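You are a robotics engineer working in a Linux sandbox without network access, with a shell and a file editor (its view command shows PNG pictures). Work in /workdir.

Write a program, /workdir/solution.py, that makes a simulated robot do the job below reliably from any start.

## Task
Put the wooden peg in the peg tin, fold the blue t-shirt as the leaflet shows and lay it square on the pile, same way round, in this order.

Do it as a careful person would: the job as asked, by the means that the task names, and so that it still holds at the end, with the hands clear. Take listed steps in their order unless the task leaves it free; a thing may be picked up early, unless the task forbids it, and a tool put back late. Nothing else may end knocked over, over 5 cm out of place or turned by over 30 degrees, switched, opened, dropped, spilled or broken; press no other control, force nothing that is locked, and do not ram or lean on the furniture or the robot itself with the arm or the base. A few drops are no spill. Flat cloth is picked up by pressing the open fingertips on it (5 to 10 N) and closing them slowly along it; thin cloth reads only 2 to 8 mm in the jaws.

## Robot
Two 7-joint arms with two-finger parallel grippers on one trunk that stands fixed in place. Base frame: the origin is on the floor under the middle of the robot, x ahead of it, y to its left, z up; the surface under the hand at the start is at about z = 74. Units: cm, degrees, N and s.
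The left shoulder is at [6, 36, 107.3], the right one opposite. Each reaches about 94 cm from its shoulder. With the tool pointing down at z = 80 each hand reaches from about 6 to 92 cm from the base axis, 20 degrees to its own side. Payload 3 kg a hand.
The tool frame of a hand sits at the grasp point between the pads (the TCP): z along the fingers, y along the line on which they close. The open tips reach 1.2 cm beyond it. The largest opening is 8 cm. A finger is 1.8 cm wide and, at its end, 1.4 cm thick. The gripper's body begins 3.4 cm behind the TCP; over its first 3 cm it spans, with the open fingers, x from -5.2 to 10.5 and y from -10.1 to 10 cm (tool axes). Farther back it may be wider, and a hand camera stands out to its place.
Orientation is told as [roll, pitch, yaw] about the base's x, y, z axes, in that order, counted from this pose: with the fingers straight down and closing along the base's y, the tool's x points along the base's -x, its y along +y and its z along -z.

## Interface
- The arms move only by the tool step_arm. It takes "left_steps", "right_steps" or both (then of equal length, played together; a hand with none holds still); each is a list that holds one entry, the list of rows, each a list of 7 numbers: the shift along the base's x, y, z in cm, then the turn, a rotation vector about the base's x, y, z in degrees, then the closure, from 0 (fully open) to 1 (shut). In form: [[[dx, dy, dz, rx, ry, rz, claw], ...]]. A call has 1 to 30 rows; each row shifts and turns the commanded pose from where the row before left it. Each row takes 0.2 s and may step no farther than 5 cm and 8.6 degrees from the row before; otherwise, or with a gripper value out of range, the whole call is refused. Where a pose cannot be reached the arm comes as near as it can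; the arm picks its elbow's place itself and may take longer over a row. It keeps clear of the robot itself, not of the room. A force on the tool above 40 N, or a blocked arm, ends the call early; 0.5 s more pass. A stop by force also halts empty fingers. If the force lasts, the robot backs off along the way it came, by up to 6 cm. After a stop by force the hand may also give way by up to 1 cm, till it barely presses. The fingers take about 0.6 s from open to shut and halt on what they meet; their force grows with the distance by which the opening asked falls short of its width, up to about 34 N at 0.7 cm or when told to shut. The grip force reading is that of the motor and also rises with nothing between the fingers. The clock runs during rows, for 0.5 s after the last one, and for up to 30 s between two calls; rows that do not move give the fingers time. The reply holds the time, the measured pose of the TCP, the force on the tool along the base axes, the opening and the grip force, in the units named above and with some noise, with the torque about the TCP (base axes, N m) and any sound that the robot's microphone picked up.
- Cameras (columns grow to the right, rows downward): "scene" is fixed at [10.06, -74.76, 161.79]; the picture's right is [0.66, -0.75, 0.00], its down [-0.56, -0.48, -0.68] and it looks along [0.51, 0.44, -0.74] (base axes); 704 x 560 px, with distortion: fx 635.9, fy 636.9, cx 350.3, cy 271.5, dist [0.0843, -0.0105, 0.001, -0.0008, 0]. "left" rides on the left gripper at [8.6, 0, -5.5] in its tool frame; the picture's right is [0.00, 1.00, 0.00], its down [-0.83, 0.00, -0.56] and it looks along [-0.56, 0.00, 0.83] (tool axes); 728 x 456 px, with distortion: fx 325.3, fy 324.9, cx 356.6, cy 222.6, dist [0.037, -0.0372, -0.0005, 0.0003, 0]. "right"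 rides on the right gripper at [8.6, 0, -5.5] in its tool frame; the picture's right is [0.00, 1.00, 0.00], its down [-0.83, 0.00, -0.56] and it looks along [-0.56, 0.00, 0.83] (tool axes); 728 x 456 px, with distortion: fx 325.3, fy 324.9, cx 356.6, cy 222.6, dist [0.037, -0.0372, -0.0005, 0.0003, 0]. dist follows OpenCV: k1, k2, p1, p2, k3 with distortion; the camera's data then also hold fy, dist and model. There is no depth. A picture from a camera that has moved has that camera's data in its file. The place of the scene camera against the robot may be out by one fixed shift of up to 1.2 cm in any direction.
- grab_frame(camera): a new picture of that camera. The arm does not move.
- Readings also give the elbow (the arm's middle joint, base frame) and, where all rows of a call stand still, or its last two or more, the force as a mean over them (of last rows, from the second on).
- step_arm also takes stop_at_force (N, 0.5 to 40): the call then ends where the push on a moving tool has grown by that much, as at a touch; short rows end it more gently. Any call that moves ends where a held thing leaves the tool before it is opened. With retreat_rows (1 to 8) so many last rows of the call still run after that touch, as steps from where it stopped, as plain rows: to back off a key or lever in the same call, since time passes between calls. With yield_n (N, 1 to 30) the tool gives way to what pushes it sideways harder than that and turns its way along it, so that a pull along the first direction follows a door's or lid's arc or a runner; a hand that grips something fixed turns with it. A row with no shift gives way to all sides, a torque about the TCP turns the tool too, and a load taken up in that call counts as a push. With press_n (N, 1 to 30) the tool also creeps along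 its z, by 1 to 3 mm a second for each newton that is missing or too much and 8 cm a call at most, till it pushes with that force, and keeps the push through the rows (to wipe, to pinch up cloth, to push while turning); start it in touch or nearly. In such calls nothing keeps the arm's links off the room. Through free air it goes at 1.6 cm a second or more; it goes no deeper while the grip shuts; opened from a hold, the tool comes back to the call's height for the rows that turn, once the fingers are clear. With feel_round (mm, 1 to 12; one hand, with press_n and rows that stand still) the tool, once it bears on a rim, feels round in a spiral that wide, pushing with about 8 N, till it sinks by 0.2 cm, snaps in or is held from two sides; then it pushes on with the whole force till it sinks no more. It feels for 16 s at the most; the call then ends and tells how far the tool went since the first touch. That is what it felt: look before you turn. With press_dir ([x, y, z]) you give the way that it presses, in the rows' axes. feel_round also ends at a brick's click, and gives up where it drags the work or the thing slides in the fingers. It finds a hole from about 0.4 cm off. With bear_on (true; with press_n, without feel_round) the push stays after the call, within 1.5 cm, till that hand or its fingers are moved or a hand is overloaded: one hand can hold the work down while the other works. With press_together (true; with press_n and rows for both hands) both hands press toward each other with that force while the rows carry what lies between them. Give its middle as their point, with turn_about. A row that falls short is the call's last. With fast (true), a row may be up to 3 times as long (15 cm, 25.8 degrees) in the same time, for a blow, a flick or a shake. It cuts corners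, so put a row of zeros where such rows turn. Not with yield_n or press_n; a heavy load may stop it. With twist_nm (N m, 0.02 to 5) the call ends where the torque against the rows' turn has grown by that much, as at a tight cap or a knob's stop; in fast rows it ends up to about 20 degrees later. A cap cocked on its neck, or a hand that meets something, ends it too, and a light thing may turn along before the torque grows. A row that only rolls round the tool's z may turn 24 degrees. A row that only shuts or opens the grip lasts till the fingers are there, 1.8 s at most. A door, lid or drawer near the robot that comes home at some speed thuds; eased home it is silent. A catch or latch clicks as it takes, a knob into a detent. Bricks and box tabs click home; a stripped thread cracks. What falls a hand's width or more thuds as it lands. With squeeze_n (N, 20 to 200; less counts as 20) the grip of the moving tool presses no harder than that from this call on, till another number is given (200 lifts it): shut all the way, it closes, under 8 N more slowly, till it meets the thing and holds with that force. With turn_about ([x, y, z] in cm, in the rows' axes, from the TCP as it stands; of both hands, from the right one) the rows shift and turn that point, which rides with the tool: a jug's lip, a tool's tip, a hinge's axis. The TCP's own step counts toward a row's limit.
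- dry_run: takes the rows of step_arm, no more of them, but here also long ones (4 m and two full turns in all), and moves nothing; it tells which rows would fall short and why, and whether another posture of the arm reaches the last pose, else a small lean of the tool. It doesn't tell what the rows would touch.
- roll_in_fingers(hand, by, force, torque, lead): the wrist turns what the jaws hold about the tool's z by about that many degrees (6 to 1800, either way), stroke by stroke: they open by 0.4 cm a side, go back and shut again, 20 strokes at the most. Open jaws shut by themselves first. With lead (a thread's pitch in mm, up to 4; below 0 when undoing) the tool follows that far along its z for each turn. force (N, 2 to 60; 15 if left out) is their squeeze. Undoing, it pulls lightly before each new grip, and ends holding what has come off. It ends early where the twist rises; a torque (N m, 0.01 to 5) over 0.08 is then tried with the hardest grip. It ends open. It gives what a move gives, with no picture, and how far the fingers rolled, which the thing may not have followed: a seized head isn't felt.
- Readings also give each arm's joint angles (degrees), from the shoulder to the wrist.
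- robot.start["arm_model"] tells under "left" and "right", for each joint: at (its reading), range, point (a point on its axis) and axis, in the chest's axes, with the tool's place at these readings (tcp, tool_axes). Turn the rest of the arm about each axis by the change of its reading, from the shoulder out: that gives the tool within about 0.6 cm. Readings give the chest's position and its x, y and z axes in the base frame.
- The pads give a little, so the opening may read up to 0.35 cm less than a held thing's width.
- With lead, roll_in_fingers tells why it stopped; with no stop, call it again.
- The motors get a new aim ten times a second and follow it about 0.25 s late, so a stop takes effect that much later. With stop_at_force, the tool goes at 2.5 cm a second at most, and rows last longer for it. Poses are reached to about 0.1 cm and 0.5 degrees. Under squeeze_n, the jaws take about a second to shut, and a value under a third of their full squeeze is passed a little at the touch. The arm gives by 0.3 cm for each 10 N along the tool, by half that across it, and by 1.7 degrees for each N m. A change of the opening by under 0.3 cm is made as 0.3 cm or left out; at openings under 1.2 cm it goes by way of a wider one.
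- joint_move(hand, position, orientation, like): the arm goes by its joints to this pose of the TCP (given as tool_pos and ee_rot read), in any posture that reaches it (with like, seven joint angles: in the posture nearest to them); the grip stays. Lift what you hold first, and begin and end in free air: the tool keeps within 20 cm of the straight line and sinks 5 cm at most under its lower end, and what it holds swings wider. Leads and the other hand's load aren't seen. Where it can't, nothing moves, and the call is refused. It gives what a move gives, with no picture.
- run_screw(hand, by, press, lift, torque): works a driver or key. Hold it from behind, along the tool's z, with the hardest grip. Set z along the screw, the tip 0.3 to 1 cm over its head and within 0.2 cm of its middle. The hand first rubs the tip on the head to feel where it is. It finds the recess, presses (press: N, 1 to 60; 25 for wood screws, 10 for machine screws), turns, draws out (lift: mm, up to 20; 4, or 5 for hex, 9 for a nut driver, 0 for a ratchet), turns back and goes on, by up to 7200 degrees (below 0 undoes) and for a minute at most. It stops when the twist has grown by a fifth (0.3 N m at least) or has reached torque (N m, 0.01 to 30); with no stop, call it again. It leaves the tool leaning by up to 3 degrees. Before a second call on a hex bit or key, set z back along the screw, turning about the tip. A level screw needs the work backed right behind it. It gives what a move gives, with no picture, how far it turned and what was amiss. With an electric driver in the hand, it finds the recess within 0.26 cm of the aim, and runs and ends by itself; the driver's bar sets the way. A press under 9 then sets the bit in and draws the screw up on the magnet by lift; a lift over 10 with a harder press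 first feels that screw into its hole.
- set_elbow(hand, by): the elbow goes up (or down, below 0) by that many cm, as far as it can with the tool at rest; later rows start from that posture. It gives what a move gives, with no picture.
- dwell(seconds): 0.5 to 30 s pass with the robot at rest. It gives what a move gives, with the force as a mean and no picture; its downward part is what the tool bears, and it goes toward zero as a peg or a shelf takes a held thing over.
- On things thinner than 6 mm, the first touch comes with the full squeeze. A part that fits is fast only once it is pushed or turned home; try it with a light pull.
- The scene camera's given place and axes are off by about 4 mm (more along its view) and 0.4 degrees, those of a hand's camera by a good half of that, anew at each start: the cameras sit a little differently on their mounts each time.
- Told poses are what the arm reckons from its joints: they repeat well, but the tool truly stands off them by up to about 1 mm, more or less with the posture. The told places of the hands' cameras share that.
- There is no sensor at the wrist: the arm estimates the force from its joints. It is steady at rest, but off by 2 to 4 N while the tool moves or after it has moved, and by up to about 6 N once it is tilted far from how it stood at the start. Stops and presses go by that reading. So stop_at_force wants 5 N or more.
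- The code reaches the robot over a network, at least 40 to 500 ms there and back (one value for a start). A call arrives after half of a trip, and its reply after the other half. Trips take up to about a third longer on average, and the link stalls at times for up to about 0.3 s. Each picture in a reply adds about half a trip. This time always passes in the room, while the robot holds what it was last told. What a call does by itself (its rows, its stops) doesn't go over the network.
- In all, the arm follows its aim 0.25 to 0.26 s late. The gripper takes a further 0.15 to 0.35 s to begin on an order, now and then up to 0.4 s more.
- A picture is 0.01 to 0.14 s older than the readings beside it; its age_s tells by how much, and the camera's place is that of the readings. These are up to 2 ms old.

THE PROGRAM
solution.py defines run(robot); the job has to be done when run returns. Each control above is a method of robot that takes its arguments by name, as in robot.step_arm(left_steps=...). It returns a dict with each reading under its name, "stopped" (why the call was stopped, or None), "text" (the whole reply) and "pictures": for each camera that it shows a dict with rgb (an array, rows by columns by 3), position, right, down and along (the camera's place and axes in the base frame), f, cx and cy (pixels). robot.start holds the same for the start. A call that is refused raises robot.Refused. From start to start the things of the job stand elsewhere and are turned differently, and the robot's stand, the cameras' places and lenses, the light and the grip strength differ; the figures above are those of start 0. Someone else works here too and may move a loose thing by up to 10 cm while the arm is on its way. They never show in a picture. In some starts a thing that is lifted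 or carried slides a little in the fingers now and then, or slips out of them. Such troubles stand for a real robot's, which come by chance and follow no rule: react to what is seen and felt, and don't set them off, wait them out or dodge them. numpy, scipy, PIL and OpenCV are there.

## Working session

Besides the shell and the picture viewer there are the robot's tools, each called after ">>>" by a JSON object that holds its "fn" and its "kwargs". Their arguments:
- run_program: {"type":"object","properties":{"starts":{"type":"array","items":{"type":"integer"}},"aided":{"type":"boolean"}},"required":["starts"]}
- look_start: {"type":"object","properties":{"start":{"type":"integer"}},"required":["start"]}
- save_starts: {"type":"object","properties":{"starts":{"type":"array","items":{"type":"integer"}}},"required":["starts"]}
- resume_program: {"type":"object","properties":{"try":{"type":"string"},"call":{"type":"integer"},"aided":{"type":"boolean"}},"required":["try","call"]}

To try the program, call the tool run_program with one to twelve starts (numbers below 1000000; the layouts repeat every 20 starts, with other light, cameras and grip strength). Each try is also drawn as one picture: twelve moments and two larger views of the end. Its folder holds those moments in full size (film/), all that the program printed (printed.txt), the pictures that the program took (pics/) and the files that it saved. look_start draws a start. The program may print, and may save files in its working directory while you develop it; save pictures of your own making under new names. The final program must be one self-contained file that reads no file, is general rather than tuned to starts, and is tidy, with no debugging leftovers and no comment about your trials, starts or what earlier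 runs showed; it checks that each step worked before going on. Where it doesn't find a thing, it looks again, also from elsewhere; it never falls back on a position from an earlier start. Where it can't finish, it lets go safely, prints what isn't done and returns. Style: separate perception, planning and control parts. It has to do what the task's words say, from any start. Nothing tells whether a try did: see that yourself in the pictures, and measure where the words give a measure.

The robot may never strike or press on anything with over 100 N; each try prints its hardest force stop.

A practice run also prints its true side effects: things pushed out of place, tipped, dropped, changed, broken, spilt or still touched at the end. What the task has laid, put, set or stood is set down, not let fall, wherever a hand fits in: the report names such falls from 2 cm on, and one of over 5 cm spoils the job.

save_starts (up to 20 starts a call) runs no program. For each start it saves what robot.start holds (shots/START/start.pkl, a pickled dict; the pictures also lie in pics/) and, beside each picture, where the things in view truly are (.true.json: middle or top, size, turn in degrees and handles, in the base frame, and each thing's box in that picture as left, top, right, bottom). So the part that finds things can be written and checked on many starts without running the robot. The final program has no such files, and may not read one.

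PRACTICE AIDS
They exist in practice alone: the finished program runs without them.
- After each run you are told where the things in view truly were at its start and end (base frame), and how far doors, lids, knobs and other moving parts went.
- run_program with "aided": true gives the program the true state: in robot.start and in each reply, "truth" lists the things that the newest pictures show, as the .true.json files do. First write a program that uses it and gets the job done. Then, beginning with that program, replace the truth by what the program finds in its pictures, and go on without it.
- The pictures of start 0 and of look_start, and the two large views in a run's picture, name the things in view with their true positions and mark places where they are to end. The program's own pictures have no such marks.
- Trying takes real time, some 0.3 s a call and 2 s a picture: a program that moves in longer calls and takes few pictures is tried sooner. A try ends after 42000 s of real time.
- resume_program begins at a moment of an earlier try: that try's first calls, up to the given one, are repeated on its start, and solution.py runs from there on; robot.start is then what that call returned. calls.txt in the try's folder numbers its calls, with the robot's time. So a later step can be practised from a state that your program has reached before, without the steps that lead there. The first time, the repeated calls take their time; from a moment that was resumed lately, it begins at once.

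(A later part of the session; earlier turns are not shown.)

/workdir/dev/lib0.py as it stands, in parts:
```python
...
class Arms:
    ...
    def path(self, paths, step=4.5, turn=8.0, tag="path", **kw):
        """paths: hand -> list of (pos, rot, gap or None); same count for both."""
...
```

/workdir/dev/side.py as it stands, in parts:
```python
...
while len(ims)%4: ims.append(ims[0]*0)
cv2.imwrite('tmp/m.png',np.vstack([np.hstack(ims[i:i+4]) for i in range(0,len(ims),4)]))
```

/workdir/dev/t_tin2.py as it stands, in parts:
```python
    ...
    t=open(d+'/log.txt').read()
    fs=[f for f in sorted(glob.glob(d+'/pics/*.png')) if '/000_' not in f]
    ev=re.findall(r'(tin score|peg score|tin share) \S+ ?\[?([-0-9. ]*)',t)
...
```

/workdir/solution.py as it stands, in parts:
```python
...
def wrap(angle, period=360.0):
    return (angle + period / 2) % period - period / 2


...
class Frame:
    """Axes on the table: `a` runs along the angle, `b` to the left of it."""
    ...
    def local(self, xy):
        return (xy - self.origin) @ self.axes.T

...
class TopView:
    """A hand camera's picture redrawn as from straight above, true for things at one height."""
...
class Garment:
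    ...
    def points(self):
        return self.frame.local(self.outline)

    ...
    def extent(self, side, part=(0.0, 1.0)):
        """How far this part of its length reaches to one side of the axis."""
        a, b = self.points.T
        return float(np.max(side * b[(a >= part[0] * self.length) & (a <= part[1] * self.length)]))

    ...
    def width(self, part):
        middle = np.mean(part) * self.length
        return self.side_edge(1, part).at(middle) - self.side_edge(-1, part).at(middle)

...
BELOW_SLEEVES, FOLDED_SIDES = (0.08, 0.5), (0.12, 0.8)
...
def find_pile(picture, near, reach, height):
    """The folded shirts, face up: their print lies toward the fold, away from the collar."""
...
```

>>> {"fn": "run_program", "kwargs": {"starts": [200,321,442,563,684,805,926,1047,1168,1289,1396,1417]}}

```text
start 200: the program ran to its end; ended at 232 s after 109 calls; force stops 0; side effects: none; picture: runs/025_start200/film.png
truly, at the start (base frame, cm): wooden peg middle [58.9, 17.7, 74.8], turned 1.0 degrees; peg tin middle [49.2, 19.0, 76.5], turned 58.0 degrees; blue t-shirt middle [55.1, -14.4, 74.2], its own corners (two of the hem, then the upper outer ends) [[33.2, -32.7, 74.2], [30.8, 0.5, 74.2], [64.8, 11.6, 74.3], [68.4, -38.8, 74.3]], the middle of its top edge [75.3, -13.0, 74.2], 100% lying open; folded blue t-shirt middle [48.3, -51.1, 77.1], turned -99.0 degrees; folded blue t-shirt middle [49.2, -51.4, 75.0], turned -101.0 degrees
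truly, at the end (base frame, cm): wooden peg middle [49.4, 19.1, 77.3], turned -21.0 degrees; peg tin middle [49.3, 19.1, 76.5], turned 58.0 degrees; blue t-shirt middle [47.1, -50.5, 79.3], its own corners (two of the hem, then the upper outer ends) [[58.0, -48.3, 78.9], [56.7, -57.5, 78.7], [51.2, -44.3, 79.6], [50.0, -56.5, 79.5]], the middle of its top edge [58.1, -52.6, 78.3], 27% lying open; folded blue t-shirt middle [47.1, -50.8, 77.1], turned -101.0 degrees; folded blue t-shirt middle [47.9, -51.8, 75.0], turned -101.0 degrees; t-shirt leaflet middle [87.1, -52.2, 87.3], turned -93.0 degrees
Done: the peg is in its tin and the folded t-shirt lies on the pile.

start 321: the program ran to its end; ended at 279 s after 118 calls; force stops 0; side effects: none; picture: runs/025_start321/film.png
truly, at the start (base frame, cm): wooden peg middle [31.2, 8.4, 74.8], turned -30.0 degrees; peg tin middle [68.1, 12.4, 76.5], turned 160.0 degrees; blue t-shirt middle [46.6, -19.9, 74.2], its own corners (two of the hem, then the upper outer ends) [[24.5, -38.0, 74.2], [22.5, -4.8, 74.2], [56.5, 5.9, 74.3], [59.6, -44.4, 74.3]], the middle of its top edge [66.9, -18.7, 74.2], 100% lying open
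truly, at the end (base frame, cm): wooden peg middle [68.2, 12.4, 77.3], turned -20.0 degrees; peg tin middle [68.1, 12.4, 76.5], turned 160.0 degrees; blue t-shirt middle [50.7, -62.8, 79.3], its own corners (two of the hem, then the upper outer ends) [[58.2, -54.0, 78.6], [60.7, -62.4, 78.8], [53.7, -56.2, 79.9], [56.5, -67.7, 79.6]], the middle of its top edge [61.8, -59.7, 77.9], 28% lying open; folded blue t-shirt middle [50.5, -62.7, 77.1], turned -72.0 degrees; folded blue t-shirt middle [51.6, -62.4, 75.0], turned -73.0 degrees; t-shirt leaflet middle [79.9, -60.6, 87.3], turned -88.0 degrees
Done: the peg is in its tin and the folded t-shirt lies on the pile.

start 442: the program ran to its end; ended at 276 s after 118 calls; force stops 0; side effects: none; picture: runs/025_start442/film.png
truly, at the start (base frame, cm): wooden peg middle [37.3, 8.0, 74.8], turned 110.0 degrees; peg tin middle [67.5, 10.2, 76.5], turned 12.0 degrees; blue t-shirt middle [48.5, -26.3, 74.2], its own corners (two of the hem, then the upper outer ends) [[25.7, -43.4, 74.2], [25.0, -10.1, 74.2], [59.5, -0.8, 74.3], [60.5, -51.3, 74.3]], the middle of its top edge [68.8, -25.9, 74.2], 100% lying open
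truly, at the end (base frame, cm): wooden peg middle [67.6, 10.3, 77.3], turned -25.0 degrees; peg tin middle [67.5, 10.3, 76.5], turned 12.0 degrees; blue t-shirt middle [49.5, -66.2, 79.4], its own corners (two of the hem, then the upper outer ends) [[59.9, -66.9, 78.8], [57.4, -74.6, 78.7], [55.0, -61.0, 80.0], [50.8, -73.6, 79.3]], the middle of its top edge [60.1, -70.1, 78.3], 26% lying open; folded blue t-shirt middle [49.8, -65.9, 77.1], turned -110.0 degrees; folded blue t-shirt middle [50.6, -66.3, 75.0], turned -111.0 degrees; t-shirt leaflet middle [80.7, -59.9, 87.3], turned -87.0 degrees
Done: the peg is in its tin and the folded t-shirt lies on the pile.

start 563: the program ran to its end; ended at 232 s after 109 calls; force stops 0; side effects: none; picture: runs/025_start563/film.png
truly, at the start (base frame, cm): wooden peg middle [43.9, 12.0, 74.8], turned 90.0 degrees; peg tin middle [54.6, 20.2, 76.5], turned -119.0 degrees; blue t-shirt middle [48.0, -20.4, 74.2], its own corners (two of the hem, then the upper outer ends) [[25.0, -37.3, 74.2], [24.7, -4.0, 74.2], [59.2, 5.0, 74.3], [59.8, -45.5, 74.3]], the middle of its top edge [68.3, -20.2, 74.2], 100% lying open; folded blue t-shirt middle [48.4, -61.3, 77.1], turned -76.0 degrees; folded blue t-shirt middle [49.4, -60.0, 75.0], turned -78.0 degrees
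truly, at the end (base frame, cm): wooden peg middle [54.4, 20.2, 77.3], turned -16.0 degrees; peg tin middle [54.6, 20.2, 76.5], turned -119.0 degrees; blue t-shirt middle [47.1, -61.8, 79.5], its own corners (two of the hem, then the upper outer ends) [[56.1, -56.1, 78.6], [57.2, -63.7, 79.3], [48.7, -55.3, 80.3], [51.6, -67.3, 80.3]], the middle of its top edge [58.6, -60.5, 77.9], 26% lying open; folded blue t-shirt middle [47.0, -61.1, 77.1], turned -79.0 degrees; folded blue t-shirt middle [48.1, -60.6, 75.0], turned -79.0 degrees; t-shirt leaflet middle [77.1, -66.0, 87.3], turned -87.0 degrees
Done: the peg is in its tin and the folded t-shirt lies on the pile.

start 684: the program ran to its end; ended at 296 s after 127 calls; force stops 0; side effects: none; picture: runs/025_start684/film.png
truly, at the start (base frame, cm): wooden peg middle [31.1, 19.8, 74.8], turned 63.0 degrees; peg tin middle [41.5, 8.0, 76.5], turned 134.0 degrees; blue t-shirt middle [48.1, -18.1, 74.2], its own corners (two of the hem, then the upper outer ends) [[26.4, -36.6, 74.2], [23.7, -3.4, 74.2], [57.5, 7.9, 74.3], [61.6, -42.4, 74.3]], the middle of its top edge [68.3, -16.5, 74.2], 100% lying open
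truly, at the end (base frame, cm): wooden peg middle [41.4, 8.3, 77.3], turned -40.0 degrees; peg tin middle [41.6, 8.1, 76.5], turned 134.0 degrees; blue t-shirt middle [38.8, -59.4, 79.4], its own corners (two of the hem, then the upper outer ends) [[50.1, -58.1, 79.2], [46.5, -67.8, 78.7], [43.6, -53.9, 80.0], [40.7, -66.5, 79.3]], the middle of its top edge [49.7, -62.6, 78.4], 27% lying open; folded blue t-shirt middle [39.2, -59.7, 77.1], turned -110.0 degrees; folded blue t-shirt middle [39.8, -60.1, 75.0], turned -111.0 degrees
Done: the peg is in its tin and the folded t-shirt lies on the pile.

start 805: the program ran to its end; ended at 283 s after 127 calls; force stops 0; side effects: none; picture: runs/025_start805/film.png
truly, at the start (base frame, cm): wooden peg middle [41.2, 13.2, 74.8], turned -68.0 degrees; peg tin middle [59.4, 16.8, 76.5], turned 139.0 degrees; blue t-shirt middle [57.3, -21.4, 74.2], its own corners (two of the hem, then the upper outer ends) [[35.2, -39.4, 74.2], [33.2, -6.2, 74.2], [67.2, 4.5, 74.3], [70.4, -45.8, 74.3]], the middle of its top edge [77.5, -20.1, 74.2], 100% lying open
truly, at the end (base frame, cm): peg tin middle [59.4, 17.0, 76.5], turned 139.0 degrees; blue t-shirt middle [46.7, -64.2, 79.4], its own corners (two of the hem, then the upper outer ends) [[57.1, -62.0, 78.7], [55.7, -68.9, 79.0], [50.6, -58.8, 80.5], [49.5, -70.6, 79.5]], the middle of its top edge [58.3, -64.2, 78.3], 27% lying open; folded blue t-shirt middle [47.3, -64.0, 77.1], turned -94.0 degrees; folded blue t-shirt middle [48.3, -64.5, 75.0], turned -94.0 degrees
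Done: the peg is in its tin and the folded t-shirt lies on the pile.

start 926: the program ran to its end; ended at 274 s after 127 calls; force stops 0; side effects: none; picture: runs/025_start926/film.png
truly, at the start (base frame, cm): wooden peg middle [36.1, 10.7, 74.8], turned -107.0 degrees; peg tin middle [53.6, 19.1, 76.5], turned -21.0 degrees; blue t-shirt middle [49.2, -14.4, 74.2], its own corners (two of the hem, then the upper outer ends) [[28.5, -34.0, 74.2], [24.1, -1.0, 74.2], [57.2, 12.1, 74.3], [63.9, -37.9, 74.3]], the middle of its top edge [69.3, -11.7, 74.2], 100% lying open; folded blue t-shirt middle [45.1, -65.3, 77.1], turned -75.0 degrees; folded blue t-shirt middle [46.1, -64.1, 75.0], turned -78.0 degrees
truly, at the end (base frame, cm): peg tin middle [54.0, 19.7, 76.5], turned -21.0 degrees; blue t-shirt middle [44.2, -65.6, 79.4], its own corners (two of the hem, then the upper outer ends) [[52.6, -59.3, 78.8], [55.3, -67.9, 78.8], [47.1, -58.7, 79.3], [49.5, -70.2, 80.1]], the middle of its top edge [55.4, -63.5, 78.0], 27% lying open; folded blue t-shirt middle [43.9, -65.5, 77.1], turned -78.0 degrees; folded blue t-shirt middle [45.0, -64.9, 75.0], turned -78.0 degrees; t-shirt leaflet middle [77.6, -64.9, 87.3], turned -81.0 degrees
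Done: the peg is in its tin and the folded t-shirt lies on the pile.

start 1047: the program ran to its end; ended at 272 s after 127 calls; force stops 0; side effects: none; picture: runs/025_start1047/film.png
truly, at the start (base frame, cm): wooden peg middle [40.4, 10.1, 74.8], turned 101.0 degrees; peg tin middle [65.8, 18.1, 76.5], turned -130.0 degrees; blue t-shirt middle [47.9, -24.4, 74.2], its own corners (two of the hem, then the upper outer ends) [[26.7, -43.5, 74.2], [23.1, -10.4, 74.2], [56.6, 1.9, 74.3], [62.1, -48.3, 74.3]], the middle of its top edge [68.1, -22.2, 74.2], 100% lying open; folded blue t-shirt middle [53.2, -62.9, 77.1], turned -82.0 degrees; folded blue t-shirt middle [54.3, -61.9, 75.0], turned -85.0 degrees
truly, at the end (base frame, cm): wooden peg middle [65.6, 18.3, 77.3], turned -15.0 degrees; peg tin middle [65.9, 18.2, 76.5], turned -130.0 degrees; blue t-shirt middle [52.5, -62.5, 79.3], its own corners (two of the hem, then the upper outer ends) [[62.8, -57.5, 78.7], [63.9, -66.9, 78.8], [54.7, -56.4, 79.8], [56.7, -68.2, 79.3]], the middle of its top edge [63.3, -60.4, 78.5], 27% lying open; folded blue t-shirt middle [53.0, -62.4, 77.1], turned -85.0 degrees; folded blue t-shirt middle [54.2, -62.1, 75.0], turned -86.0 degrees; t-shirt leaflet middle [84.0, -53.4, 87.3], turned -91.0 degrees
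Done: the peg is in its tin and the folded t-shirt lies on the pile.

start 1168: the program ran to its end; ended at 246 s after 118 calls; force stops 0; side effects: none; picture: runs/025_start1168/film.png
truly, at the start (base frame, cm): wooden peg middle [33.5, 1.8, 74.8], turned 20.0 degrees; peg tin middle [68.3, 11.5, 76.5], turned -154.0 degrees; blue t-shirt middle [52.1, -24.7, 74.2], its own corners (two of the hem, then the upper outer ends) [[29.8, -42.3, 74.2], [28.2, -9.1, 74.2], [62.4, 1.1, 74.3], [64.7, -49.3, 74.3]], the middle of its top edge [72.4, -23.7, 74.2], 100% lying open; folded blue t-shirt middle [47.4, -64.2, 77.1], turned -69.0 degrees; folded blue t-shirt middle [48.3, -63.3, 75.0], turned -72.0 degrees
truly, at the end (base frame, cm): wooden peg middle [68.5, 11.4, 77.3], turned -19.0 degrees; peg tin middle [68.3, 11.5, 76.5], turned -154.0 degrees; blue t-shirt middle [46.1, -64.8, 79.6], its own corners (two of the hem, then the upper outer ends) [[54.3, -56.3, 78.6], [55.4, -67.2, 78.7], [48.9, -57.8, 80.4], [51.2, -70.9, 80.1]], the middle of its top edge [57.3, -61.2, 78.1], 27% lying open; folded blue t-shirt middle [46.0, -64.1, 77.1], turned -73.0 degrees; folded blue t-shirt middle [47.0, -63.8, 75.0], turned -73.0 degrees; t-shirt leaflet middle [82.9, -69.7, 87.3], turned -83.0 degrees
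Done: the peg is in its tin and the folded t-shirt lies on the pile.

start 1289: the program ran to its end; ended at 257 s after 118 calls; force stops 0; side effects: none; picture: runs/025_start1289/film.png
truly, at the start (base frame, cm): wooden peg middle [36.3, -3.6, 74.8], turned -163.0 degrees; peg tin middle [64.4, 6.1, 76.5], turned 36.0 degrees; blue t-shirt middle [54.1, -30.9, 74.2], its own corners (two of the hem, then the upper outer ends) [[32.8, -49.9, 74.2], [29.4, -16.7, 74.2], [62.9, -4.6, 74.3], [68.1, -54.8, 74.3]], the middle of its top edge [74.3, -28.8, 74.2], 100% lying open; folded blue t-shirt middle [45.5, -68.8, 77.1], turned -121.0 degrees; folded blue t-shirt middle [46.4, -68.5, 75.0], turned -124.0 degrees
truly, at the end (base frame, cm): wooden peg middle [64.4, 6.2, 77.4], turned 154.0 degrees; peg tin middle [64.6, 6.3, 76.5], turned 36.0 degrees; blue t-shirt middle [44.5, -67.8, 79.4], its own corners (two of the hem, then the upper outer ends) [[53.7, -70.5, 78.7], [50.9, -77.2, 78.6], [50.8, -63.9, 79.9], [43.0, -73.5, 79.9]], the middle of its top edge [54.5, -73.9, 78.3], 27% lying open; folded blue t-shirt middle [44.9, -68.1, 77.1], turned -123.0 degrees; folded blue t-shirt middle [45.5, -68.4, 75.0], turned -124.0 degrees; t-shirt leaflet middle [82.6, -74.2, 87.3], turned -93.0 degrees
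Done: the peg is in its tin and the folded t-shirt lies on the pile.

start 1396: the program ran to its end; ended at 291 s after 118 calls; force stops 0; side effects: none; picture: runs/025_start1396/film.png
truly, at the start (base frame, cm): wooden peg middle [45.5, 19.9, 74.8], turned 160.0 degrees; peg tin middle [57.4, 2.2, 76.5], turned 166.0 degrees; blue t-shirt middle [62.9, -25.6, 74.2], its own corners (two of the hem, then the upper outer ends) [[40.3, -43.0, 74.2], [39.2, -9.7, 74.2], [73.6, 0.1, 74.3], [75.2, -50.4, 74.3]], the middle of its top edge [83.2, -24.9, 74.2], 100% lying open
truly, at the end (base frame, cm): wooden peg middle [57.4, 2.5, 77.3], turned -42.0 degrees; peg tin middle [57.5, 2.3, 76.5], turned 166.0 degrees; blue t-shirt middle [55.0, -65.7, 79.5], its own corners (two of the hem, then the upper outer ends) [[66.1, -63.4, 78.9], [64.1, -72.9, 79.2], [59.6, -60.1, 80.1], [57.1, -72.4, 79.3]], the middle of its top edge [65.9, -68.5, 78.3], 26% lying open; folded blue t-shirt middle [55.1, -65.5, 77.1], turned -103.0 degrees; folded blue t-shirt middle [56.0, -66.2, 75.0], turned -104.0 degrees; t-shirt leaflet middle [91.1, -70.4, 87.3], turned -97.0 degrees
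Done: the peg is in its tin and the folded t-shirt lies on the pile.

start 1417: the program ran to its end; ended at 226 s after 109 calls; force stops 0; side effects: none; picture: runs/025_start1417/film.png
truly, at the start (base frame, cm): wooden peg middle [47.3, 24.0, 74.8], turned -23.0 degrees; peg tin middle [58.8, 26.2, 76.5], turned 62.0 degrees; blue t-shirt middle [47.1, -10.4, 74.2], its own corners (two of the hem, then the upper outer ends) [[25.5, -29.1, 74.2], [22.6, 4.1, 74.2], [56.3, 15.7, 74.3], [60.8, -34.5, 74.3]], the middle of its top edge [67.3, -8.6, 74.2], 100% lying open; t-shirt leaflet middle [81.5, -54.4, 87.3], turned -101.0 degrees
truly, at the end (base frame, cm): wooden peg middle [58.5, 25.7, 77.5], turned 168.0 degrees; peg tin middle [58.8, 26.2, 76.5], turned 62.0 degrees; blue t-shirt middle [39.3, -58.4, 79.3], its own corners (two of the hem, then the upper outer ends) [[48.0, -52.5, 78.9], [50.1, -59.4, 78.8], [42.7, -52.0, 80.1], [41.5, -63.5, 79.7]], the middle of its top edge [50.6, -56.4, 78.3], 27% lying open; folded blue t-shirt middle [39.4, -58.2, 77.1], turned -78.0 degrees; folded blue t-shirt middle [40.5, -57.6, 75.0], turned -78.0 degrees; t-shirt leaflet middle [81.5, -54.4, 87.3], turned -101.0 degrees
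Done: the peg is in its tin and the folded t-shirt lies on the pile.
```

```bash
cd /workdir; cat src/*.py | cmp - solution.py && cmp solution.py runs/025_start200/solution.py && echo same; ls runs/025_start805 runs/025_start805/pics | tr '\n' ' '; echo; cat runs/025_start805/printed.txt | cut -c1-200; f=$(ls runs/025_start805/pics/*.json | tail -1); cat $f | tr -d '\n ' | cut -c1-500
```

```text
same
runs/025_start805: calls.txt film film.png pics printed.txt solution.py  runs/025_start805/pics: 000_left.json 000_left.png 000_right.json 000_right.png 000_scene.json 000_scene.png 003_left.json 003_left.png 005_left.json 005_left.png 008_left.json 008_left.png 010_left.json 010_left.png 017_left.json 017_left.png 023_left.json 023_left.png 024_left.json 024_left.png 027_right.json 027_right.png 029_right.json 029_right.png 036_left.json 036_left.png 037_right.json 037_right.png 049_right.json 049_right.png 061_right.json 061_right.png 067_left.json 067_left.png 068_right.json 068_right.png 079_right.json 079_right.png 091_right.json 091_right.png 102_right.json 102_right.png 106_left.json 106_left.png 107_right.json 107_right.png 118_right.json 118_right.png 127_right.json 127_right.png 133_right.json 133_right.png 135_right.json 135_right.png 140_left.json 140_left.png 141_right.json 141_right.png 152_right.json 152_right.png 158_right.json 158_right.png 
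Done: the peg is in its tin and the folded t-shirt lies on the pile.
{"position":[46.52,-63.95,115.94],"right":[-0.0019,1.0,-0.0019],"down":[0.9696,0.0023,0.2446],"along":[0.2446,-0.0014,-0.9696],"f":325.3,"cx":356.6,"cy":222.6,"fy":324.9,"dist":[0.037,-0.0372,-0.0005,0.0003,0],"model":"radial","age_s":0.055}
```

View /workdir/runs/025_start926/film.png

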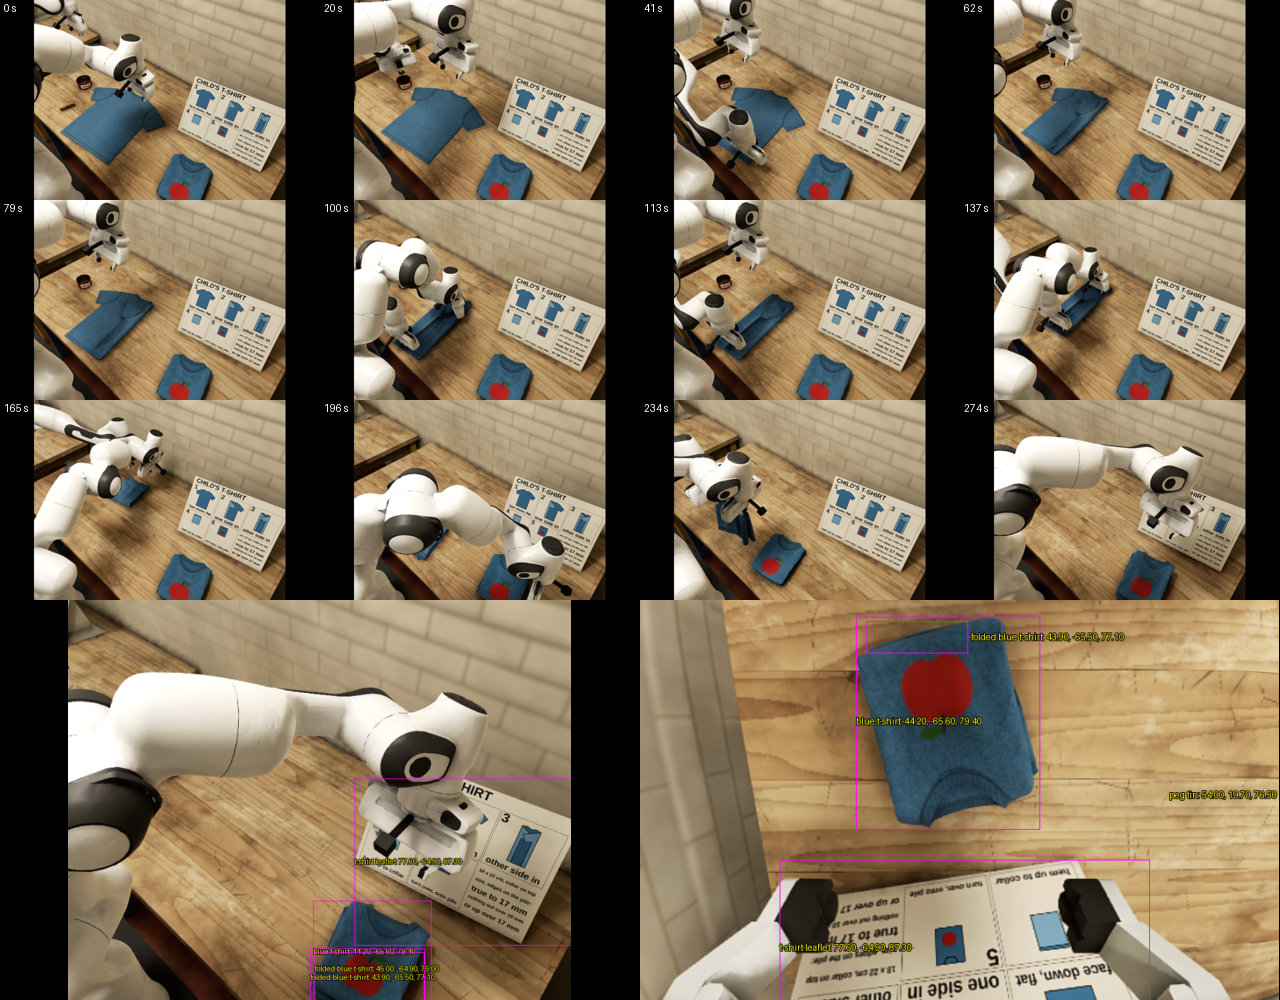

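```bash
cd /workdir; cat > dev/final_check.py <<'X'
import sys,glob,json,re,cv2,numpy as np
sys.path.insert(0,'/workdir'); sys.dont_write_bytecode=True
from solution import *
def load(f):
    p=json.load(open(f[:-4]+'.json')); p['rgb']=np.ascontiguousarray(cv2.imread(f)[:,:,::-1]); p['gap']=8.0; return p
T=eval(open(sys.argv[2]).read())   # start: (top slab x, y, turn, neck x, y, tin x, y)
tiles=[];tins=[]
for k,(x,y,t,nx,ny,tx,ty) in T.items():
    d='runs/%s_start%d'%(sys.argv[1],k); fr=Frame(np.array([x,y]),t+90.0)
    rights=sorted(glob.glob(d+'/pics/*_right.png')); p=load(rights[-1])
    g=find_pile(p,fr.origin,30.0,6.3); a,b=fr.local(g.outline).T
    ga,gb=g.points.T; mid=(ga>2)&(ga<g.length-3)
    out=max(g.extent(s)-np.median(s*gb[mid&(s*gb>5)]) for s in (1,-1))
    print('%5d size %.1f x %.1f (mid width %.1f) turn %+.0f | edges vs pile: fold %+.1f collar %+.1f left %+.1f right %+.1f | most out of own side %.1f | neck aside %+.1f'%(
        k,g.extent(1)+g.extent(-1),np.ptp(ga),g.width(FOLDED_SIDES),wrap(g.frame.angle-fr.angle),-a.min()-11.45,a.max()-11.45,b.max()-9.45,-b.min()-9.45,out,g.frame.local(np.array([nx,ny]))[1]))
    v=TopView(p,fr,(15,13),5.4,0.1); im=v.rgb.copy()
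    c=((np.array([[-11.45,-9.45],[11.45,9.45]])-v.corner)/v.pixel).astype(int); cv2.rectangle(im,tuple(c[0].tolist()),tuple(c[1].tolist()),(255,255,0),1)
    im=np.ascontiguousarray(im.transpose(1,0,2)[::-1,::-1,::-1]); cv2.putText(im,str(k),(4,16),0,0.55,(0,0,0),2)
    last=[f for f in sorted(glob.glob(d+'/pics/*.png')) if 'scene' not in f and np.linalg.norm(np.array(json.load(open(f[:-4]+'.json'))['position'])-[tx,ty,100])<8][-1]
    w=TopView(load(last),Frame(np.array([tx,ty]),0.0),(9,5.5),5.0,0.07).rgb[:,:,::-1]
    w=cv2.resize((255*(w/255)**0.6).astype(np.uint8),(im.shape[1],159))
    tiles.append(np.vstack([im,w]))
while len(tiles)%6: tiles.append(tiles[0]*0)
cv2.imwrite('tmp/m.png',np.vstack([np.hstack(tiles[i:i+6]) for i in range(0,len(tiles),6)]))
X
cat > tmp/t025.txt <<'X'
{200:(47.1,-50.8,-101,58.1,-52.6,49.3,19.1),321:(50.5,-62.7,-72,61.8,-59.7,68.1,12.4),442:(49.8,-65.9,-110,60.1,-70.1,67.5,10.3),563:(47.0,-61.1,-79,58.6,-60.5,54.6,20.2),
684:(39.2,-59.7,-110,49.7,-62.6,41.6,8.1),805:(47.3,-64.0,-94,58.3,-64.2,59.4,17.0),926:(43.9,-65.5,-78,55.4,-63.5,54.0,19.7),1047:(53.0,-62.4,-85,63.3,-60.4,65.9,18.2),
1168:(46.0,-64.1,-73,57.3,-61.2,68.3,11.5),1289:(44.9,-68.1,-123,54.5,-73.9,64.6,6.3),1396:(55.1,-65.5,-103,65.9,-68.5,57.5,2.3),1417:(39.4,-58.2,-78,50.6,-56.4,58.8,26.2)}
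X
python3 dev/final_check.py 025 tmp/t025.txt
```

```text
  200 size 19.5 x 22.4 (mid width 17.9) turn +0 | edges vs pile: fold -1.2 collar +0.7 left +0.5 right +0.1 | most out of own side 0.9 | neck aside -0.0
  321 size 19.9 x 23.0 (mid width 18.2) turn +3 | edges vs pile: fold -1.1 collar +0.8 left +1.0 right -0.1 | most out of own side 1.1 | neck aside -1.4
  442 size 18.1 x 22.1 (mid width 17.4) turn -0 | edges vs pile: fold -0.8 collar -0.0 left -0.8 right -0.0 | most out of own side 0.4 | neck aside -0.1
  563 size 18.6 x 22.6 (mid width 17.7) turn -0 | edges vs pile: fold -1.0 collar +0.7 left -0.7 right +0.4 | most out of own side 0.5 | neck aside -1.1
  684 size 19.2 x 22.8 (mid width 17.8) turn +3 | edges vs pile: fold +0.3 collar -0.1 left +0.5 right -0.2 | most out of own side 0.8 | neck aside +0.2
  805 size 18.2 x 22.2 (mid width 17.6) turn +0 | edges vs pile: fold -0.6 collar -0.1 left -0.3 right -0.4 | most out of own side 0.3 | neck aside +0.6
  926 size 19.3 x 22.9 (mid width 18.1) turn +3 | edges vs pile: fold -0.7 collar +0.8 left +0.2 right +0.2 | most out of own side 0.7 | neck aside -0.7
 1047 size 19.3 x 22.1 (mid width 17.9) turn +3 | edges vs pile: fold -0.5 collar +0.1 left +0.8 right -0.4 | most out of own side 0.9 | neck aside +0.3
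 1168 size 18.8 x 23.1 (mid width 17.9) turn +0 | edges vs pile: fold -0.5 collar +0.7 left -0.1 right -0.0 | most out of own side 0.6 | neck aside -0.4
 1289 size 17.6 x 22.3 (mid width 17.1) turn +2 | edges vs pile: fold -0.5 collar +0.2 left -0.6 right -0.7 | most out of own side 0.4 | neck aside +0.1
 1396 size 19.4 x 23.1 (mid width 18.0) turn +1 | edges vs pile: fold -0.5 collar +0.9 left -0.0 right +0.5 | most out of own side 0.8 | neck aside -0.1
 1417 size 19.4 x 22.1 (mid width 18.2) turn +2 | edges vs pile: fold -0.7 collar +0.2 left +0.2 right +0.3 | most out of own side 0.7 | neck aside -0.6
```

View /workdir/tmp/m.png

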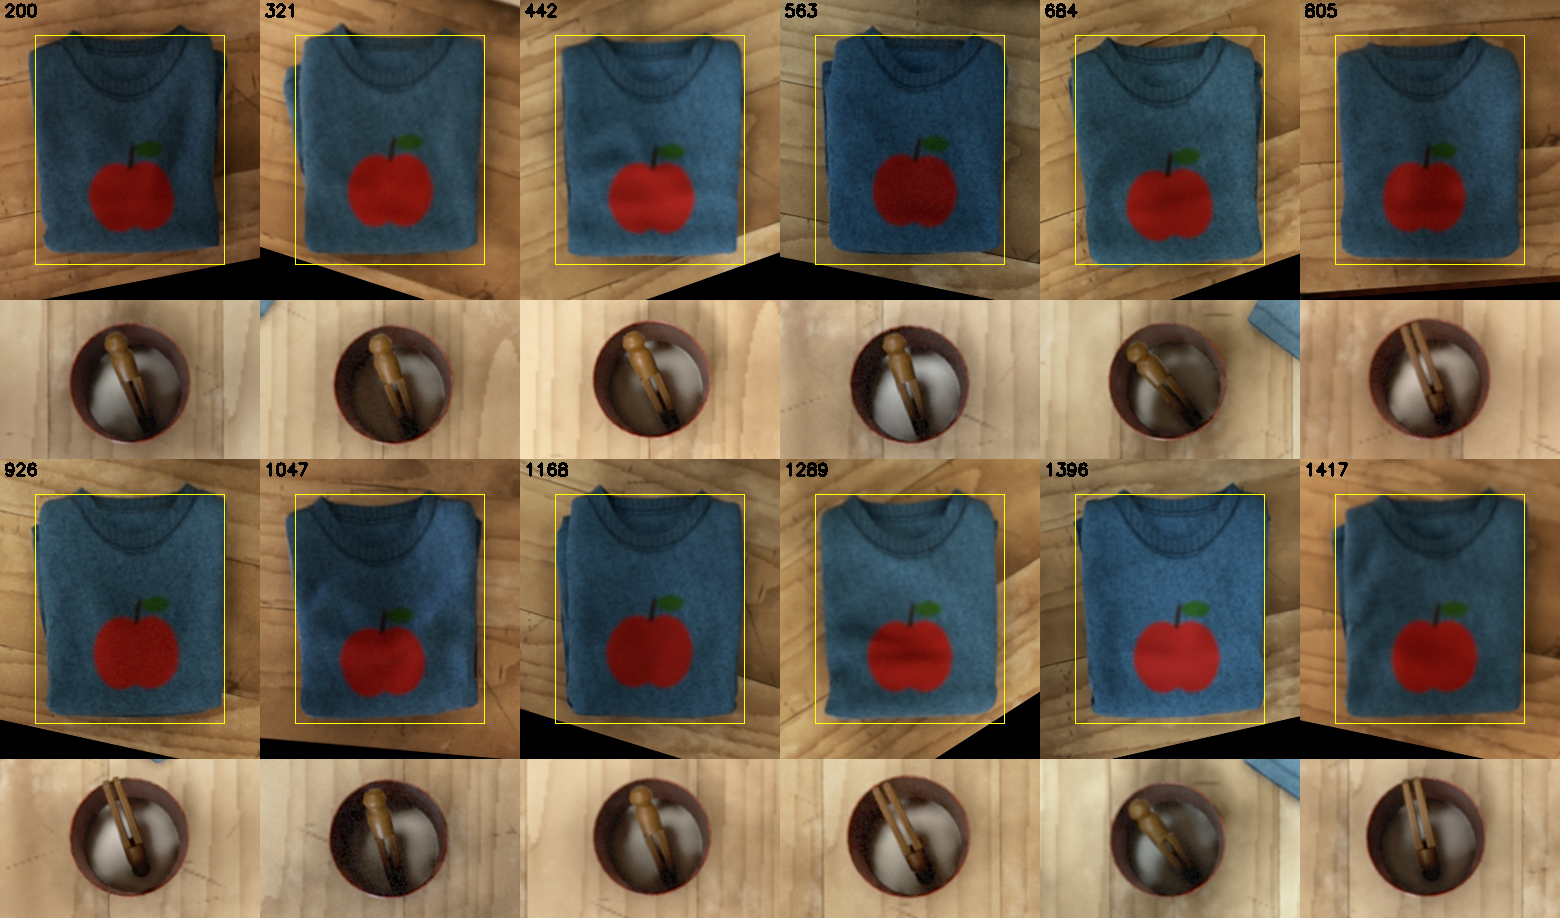

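>>> {"fn": "run_program", "kwargs": {"starts": [2010,2131,2252,2373,2494,2615,2738,2859]}}

```text
start 2010: the program ran to its end; ended at 284 s after 118 calls; force stops 0; side effects: none; picture: runs/026_start2010/film.png
truly, at the start (base frame, cm): wooden peg middle [63.0, 6.4, 74.8], turned -130.0 degrees; peg tin middle [41.6, 15.1, 76.5], turned 33.0 degrees; blue t-shirt middle [55.3, -26.3, 74.2], its own corners (two of the hem, then the upper outer ends) [[33.2, -44.3, 74.2], [31.2, -11.1, 74.2], [65.3, -0.5, 74.3], [68.3, -50.8, 74.3]], the middle of its top edge [75.6, -25.1, 74.2], 100% lying open; folded blue t-shirt middle [57.3, -66.5, 77.1], turned -113.0 degrees; folded blue t-shirt middle [58.3, -66.0, 75.0], turned -116.0 degrees
truly, at the end (base frame, cm): wooden peg middle [41.5, 15.1, 77.4], turned 150.0 degrees; peg tin middle [41.6, 15.2, 76.5], turned 33.0 degrees; blue t-shirt middle [55.8, -66.1, 79.4], its own corners (two of the hem, then the upper outer ends) [[66.1, -67.8, 79.1], [63.5, -74.6, 78.8], [62.5, -62.2, 80.2], [55.0, -72.4, 79.3]], the middle of its top edge [66.0, -71.2, 78.2], 27% lying open; folded blue t-shirt middle [56.0, -65.6, 77.1], turned -115.0 degrees; folded blue t-shirt middle [56.6, -65.7, 75.0], turned -117.0 degrees; t-shirt leaflet middle [88.6, -59.2, 87.3], turned -94.0 degrees
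Done: the peg is in its tin and the folded t-shirt lies on the pile.

start 2131: the program ran to its end; ended at 269 s after 127 calls; force stops 0; side effects: none; picture: runs/026_start2131/film.png
truly, at the start (base frame, cm): wooden peg middle [39.0, 12.1, 74.8], turned -69.0 degrees; peg tin middle [57.9, 12.7, 76.5], turned -174.0 degrees; blue t-shirt middle [49.8, -22.5, 74.2], its own corners (two of the hem, then the upper outer ends) [[27.4, -40.0, 74.2], [26.0, -6.8, 74.2], [60.2, 3.2, 74.3], [62.3, -47.2, 74.3]], the middle of its top edge [70.1, -21.6, 74.2], 100% lying open
truly, at the end (base frame, cm): wooden peg middle [58.0, 12.6, 77.4], turned 155.0 degrees; peg tin middle [58.0, 12.9, 76.5], turned -174.0 degrees; blue t-shirt middle [51.5, -64.1, 79.3], its own corners (two of the hem, then the upper outer ends) [[62.2, -60.4, 79.0], [61.2, -68.2, 78.9], [55.9, -58.5, 79.5], [53.7, -70.1, 79.6]], the middle of its top edge [63.0, -64.4, 78.3], 26% lying open; folded blue t-shirt middle [51.7, -64.3, 77.1], turned -97.0 degrees; folded blue t-shirt middle [52.6, -65.1, 75.0], turned -98.0 degrees; t-shirt leaflet middle [83.6, -52.1, 87.3], turned -92.0 degrees
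Done: the peg is in its tin and the folded t-shirt lies on the pile.

start 2252: the program ran to its end; ended at 274 s after 118 calls; force stops 0; side effects: none; picture: runs/026_start2252/film.png
truly, at the start (base frame, cm): wooden peg middle [50.8, 20.5, 74.8], turned -100.0 degrees; peg tin middle [48.4, 11.3, 76.5], turned -138.0 degrees; blue t-shirt middle [50.1, -19.4, 74.2], its own corners (two of the hem, then the upper outer ends) [[28.2, -37.7, 74.2], [25.8, -4.5, 74.2], [59.8, 6.6, 74.3], [63.4, -43.8, 74.3]], the middle of its top edge [70.3, -18.0, 74.2], 100% lying open
truly, at the end (base frame, cm): wooden peg middle [48.5, 11.0, 77.5], turned 150.0 degrees; peg tin middle [48.5, 11.6, 76.5], turned -138.0 degrees; blue t-shirt middle [50.2, -58.6, 79.4], its own corners (two of the hem, then the upper outer ends) [[59.8, -54.7, 78.8], [60.4, -61.4, 78.7], [53.0, -52.0, 79.3], [53.6, -65.0, 80.4]], the middle of its top edge [61.6, -56.1, 78.2], 26% lying open; folded blue t-shirt middle [50.6, -58.6, 77.1], turned -83.0 degrees; folded blue t-shirt middle [51.7, -58.2, 75.0], turned -83.0 degrees; t-shirt leaflet middle [82.6, -49.5, 87.3], turned -86.0 degrees
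Done: the peg is in its tin and the folded t-shirt lies on the pile.

start 2373: the program ran to its end; ended at 266 s after 127 calls; force stops 0; side effects: none; picture: runs/026_start2373/film.png
truly, at the start (base frame, cm): wooden peg middle [55.0, 8.1, 74.8], turned 0.0 degrees; peg tin middle [66.2, 23.0, 76.5], turned 12.0 degrees; blue t-shirt middle [60.1, -24.5, 74.2], its own corners (two of the hem, then the upper outer ends) [[38.2, -42.7, 74.2], [35.8, -9.5, 74.2], [69.8, 1.5, 74.3], [73.3, -48.8, 74.3]], the middle of its top edge [80.3, -23.0, 74.2], 100% lying open
truly, at the end (base frame, cm): wooden peg middle [66.2, 23.0, 77.3], turned -18.0 degrees; peg tin middle [66.2, 23.0, 76.5], turned 12.0 degrees; blue t-shirt middle [59.1, -66.9, 79.5], its own corners (two of the hem, then the upper outer ends) [[64.8, -58.5, 78.6], [69.2, -65.3, 78.7], [60.7, -59.8, 80.6], [64.6, -70.9, 79.6]], the middle of its top edge [69.6, -61.8, 77.8], 28% lying open; folded blue t-shirt middle [59.0, -66.9, 77.1], turned -64.0 degrees; folded blue t-shirt middle [60.0, -67.0, 75.0], turned -65.0 degrees; t-shirt leaflet middle [93.4, -56.6, 87.3], turned -85.0 degrees
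Done: the peg is in its tin and the folded t-shirt lies on the pile.

start 2494: the program ran to its end; ended at 230 s after 109 calls; force stops 0; side effects: none; picture: runs/026_start2494/film.png
truly, at the start (base frame, cm): wooden peg middle [50.1, 22.2, 74.8], turned 172.0 degrees; peg tin middle [41.1, 20.1, 76.5], turned 55.0 degrees; blue t-shirt middle [58.6, -14.6, 74.2], its own corners (two of the hem, then the upper outer ends) [[37.0, -33.2, 74.2], [34.1, 0.0, 74.2], [67.9, 11.5, 74.3], [72.2, -38.8, 74.3]], the middle of its top edge [78.8, -12.9, 74.2], 100% lying open
truly, at the end (base frame, cm): blue t-shirt middle [54.4, -57.5, 79.3], its own corners (two of the hem, then the upper outer ends) [[62.3, -50.2, 78.7], [64.4, -59.5, 78.8], [57.5, -51.1, 79.6], [59.8, -61.7, 79.3]], the middle of its top edge [65.6, -55.4, 77.9], 28% lying open; folded blue t-shirt middle [54.2, -57.2, 77.1], turned -78.0 degrees; folded blue t-shirt middle [55.3, -56.6, 75.0], turned -78.0 degrees; t-shirt leaflet middle [91.5, -52.5, 87.3], turned -83.0 degrees
Done: the peg is in its tin and the folded t-shirt lies on the pile.

start 2615: the program ran to its end; ended at 233 s after 109 calls; force stops 0; side effects: none; picture: runs/026_start2615/film.png
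truly, at the start (base frame, cm): wooden peg middle [33.9, 16.9, 74.8], turned 93.0 degrees; peg tin middle [42.7, 26.7, 76.5], turned 179.0 degrees; blue t-shirt middle [50.1, -19.5, 74.2], its own corners (two of the hem, then the upper outer ends) [[28.2, -37.7, 74.2], [25.8, -4.5, 74.2], [59.8, 6.5, 74.3], [63.3, -43.8, 74.3]], the middle of its top edge [70.3, -18.0, 74.2], 100% lying open
truly, at the end (base frame, cm): blue t-shirt middle [49.5, -63.0, 79.5], its own corners (two of the hem, then the upper outer ends) [[60.0, -59.3, 79.1], [59.5, -68.5, 78.9], [54.1, -57.0, 80.1], [50.4, -70.2, 79.7]], the middle of its top edge [60.8, -66.2, 78.5], 27% lying open; folded blue t-shirt middle [50.2, -62.5, 77.1], turned -100.0 degrees; folded blue t-shirt middle [51.1, -63.5, 75.0], turned -101.0 degrees; t-shirt leaflet middle [80.5, -60.8, 87.3], turned -85.0 degrees
Done: the peg is in its tin and the folded t-shirt lies on the pile.

start 2738: the program ran to its end; ended at 272 s after 118 calls; force stops 0; side effects: none; picture: runs/026_start2738/film.png
truly, at the start (base frame, cm): wooden peg middle [30.7, 26.1, 74.8], turned 29.0 degrees; peg tin middle [52.2, 19.8, 76.5], turned 130.0 degrees; blue t-shirt middle [49.4, -16.1, 74.2], its own corners (two of the hem, then the upper outer ends) [[27.0, -33.7, 74.2], [25.6, -0.4, 74.2], [59.8, 9.6, 74.3], [62.0, -40.8, 74.3]], the middle of its top edge [69.7, -15.2, 74.2], 100% lying open; t-shirt leaflet middle [78.7, -56.1, 87.3], turned -90.0 degrees
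truly, at the end (base frame, cm): wooden peg middle [52.0, 19.7, 77.4], turned -16.0 degrees; peg tin middle [52.3, 19.9, 76.5], turned 130.0 degrees; blue t-shirt middle [41.4, -52.4, 79.4], its own corners (two of the hem, then the upper outer ends) [[52.0, -49.4, 78.7], [50.9, -58.6, 78.7], [46.5, -47.3, 79.2], [43.7, -59.1, 79.9]], the middle of its top edge [52.5, -55.1, 78.3], 27% lying open; folded blue t-shirt middle [41.9, -52.5, 77.1], turned -103.0 degrees; folded blue t-shirt middle [42.6, -53.3, 75.0], turned -104.0 degrees; t-shirt leaflet middle [78.7, -56.1, 87.3], turned -90.0 degrees
Done: the peg is in its tin and the folded t-shirt lies on the pile.

start 2859: the program ran to its end; ended at 281 s after 127 calls; force stops 0; side effects: none; picture: runs/026_start2859/film.png
truly, at the start (base frame, cm): wooden peg middle [44.0, -0.4, 74.8], turned -68.0 degrees; peg tin middle [33.9, 17.1, 76.5], turned -100.0 degrees; blue t-shirt middle [48.2, -24.3, 74.2], its own corners (two of the hem, then the upper outer ends) [[26.2, -42.5, 74.2], [24.0, -9.3, 74.2], [58.0, 1.6, 74.3], [61.4, -48.8, 74.3]], the middle of its top edge [68.5, -23.0, 74.2], 100% lying open
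truly, at the end (base frame, cm): wooden peg middle [33.9, 17.1, 77.4], turned 146.0 degrees; peg tin middle [34.0, 17.3, 76.5], turned -100.0 degrees; blue t-shirt middle [44.6, -66.9, 79.4], its own corners (two of the hem, then the upper outer ends) [[53.1, -60.9, 78.8], [55.3, -68.3, 78.9], [46.7, -59.7, 79.9], [49.2, -72.8, 79.2]], the middle of its top edge [55.7, -64.6, 78.3], 27% lying open; folded blue t-shirt middle [44.9, -66.6, 77.1], turned -77.0 degrees; folded blue t-shirt middle [46.1, -65.9, 75.0], turned -78.0 degrees; t-shirt leaflet middle [84.2, -54.6, 87.3], turned -86.0 degrees
Done: the peg is in its tin and the folded t-shirt lies on the pile.
```

```bash
cd /workdir; for r in runs/025_* runs/026_*; do echo "${r#*start}: $(ls $r/pics/*.png | grep -v /000_ | sed 's/.*\///; s/_left.png/L/; s/_right.png/r/; s/^0*//' | head -11 | tr '\n' ' ') | close looks with left after peg: $(ls $r/pics/*.png | grep -v /000_ | sed -n '/right/,$p' | grep -c left)"; done
```

```text
1047: 3L 5L 8L 10L 17L 23L 24L 27r 29r 35L 36r  | close looks with left after peg: 4
1168: 3L 5L 8L 10L 17L 23L 24L 27r 29r 35L 36r  | close looks with left after peg: 4
1289: 3L 5L 8L 10L 17L 23L 24L 27r 29r 35L 36r  | close looks with left after peg: 4
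1396: 3L 5L 8L 10L 17L 23L 24L 27r 29r 36L 37r  | close looks with left after peg: 4
1417: 3L 5L 8L 10L 17L 23L 24L 27r 29r 36L 37r  | close looks with left after peg: 4
200: 3L 5L 8L 10L 16L 22L 23L 26r 28r 35L 36r  | close looks with left after peg: 4
321: 3L 5L 8L 10L 17L 24L 25L 27r 30r 36L 38r  | close looks with left after peg: 4
442: 3L 5L 8L 10L 17L 23L 24L 27r 29r 36L 37r  | close looks with left after peg: 4
563: 3L 5L 8L 10L 17L 23L 24L 27r 29r 35L 36r  | close looks with left after peg: 4
684: 3L 5L 8L 10L 17L 23L 24L 27r 29r 36L 37r  | close looks with left after peg: 4
805: 3L 5L 8L 10L 17L 23L 24L 27r 29r 36L 37r  | close looks with left after peg: 4
926: 3L 5L 8L 10L 17L 23L 24L 27r 29r 35L 36r  | close looks with left after peg: 4
2010: 3L 5L 8L 10L 17L 23L 24L 27r 29r 35L 36r  | close looks with left after peg: 4
2131: 3L 5L 8L 10L 17L 23L 24L 27r 29r 35L 36r  | close looks with left after peg: 4
2252: 3L 5L 8L 10L 17L 23L 24L 27r 29r 35L 36r  | close looks with left after peg: 4
2373: 3L 5L 8L 10L 16L 22L 23L 26r 28r 34L 35r  | close looks with left after peg: 4
2494: 3L 5L 8L 10L 16L 22L 23L 26r 28r 34L 35r  | close looks with left after peg: 4
2615: 3L 5L 8L 10L 17L 23L 24L 27r 29r 35L 36r  | close looks with left after peg: 4
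2738: 3L 5L 8L 10L 17L 23L 24L 27r 29r 36L 37r  | close looks with left after peg: 4
2859: 3L 5L 8L 10L 17L 23L 24L 27r 29r 35L 36r  | close looks with left after peg: 4
```

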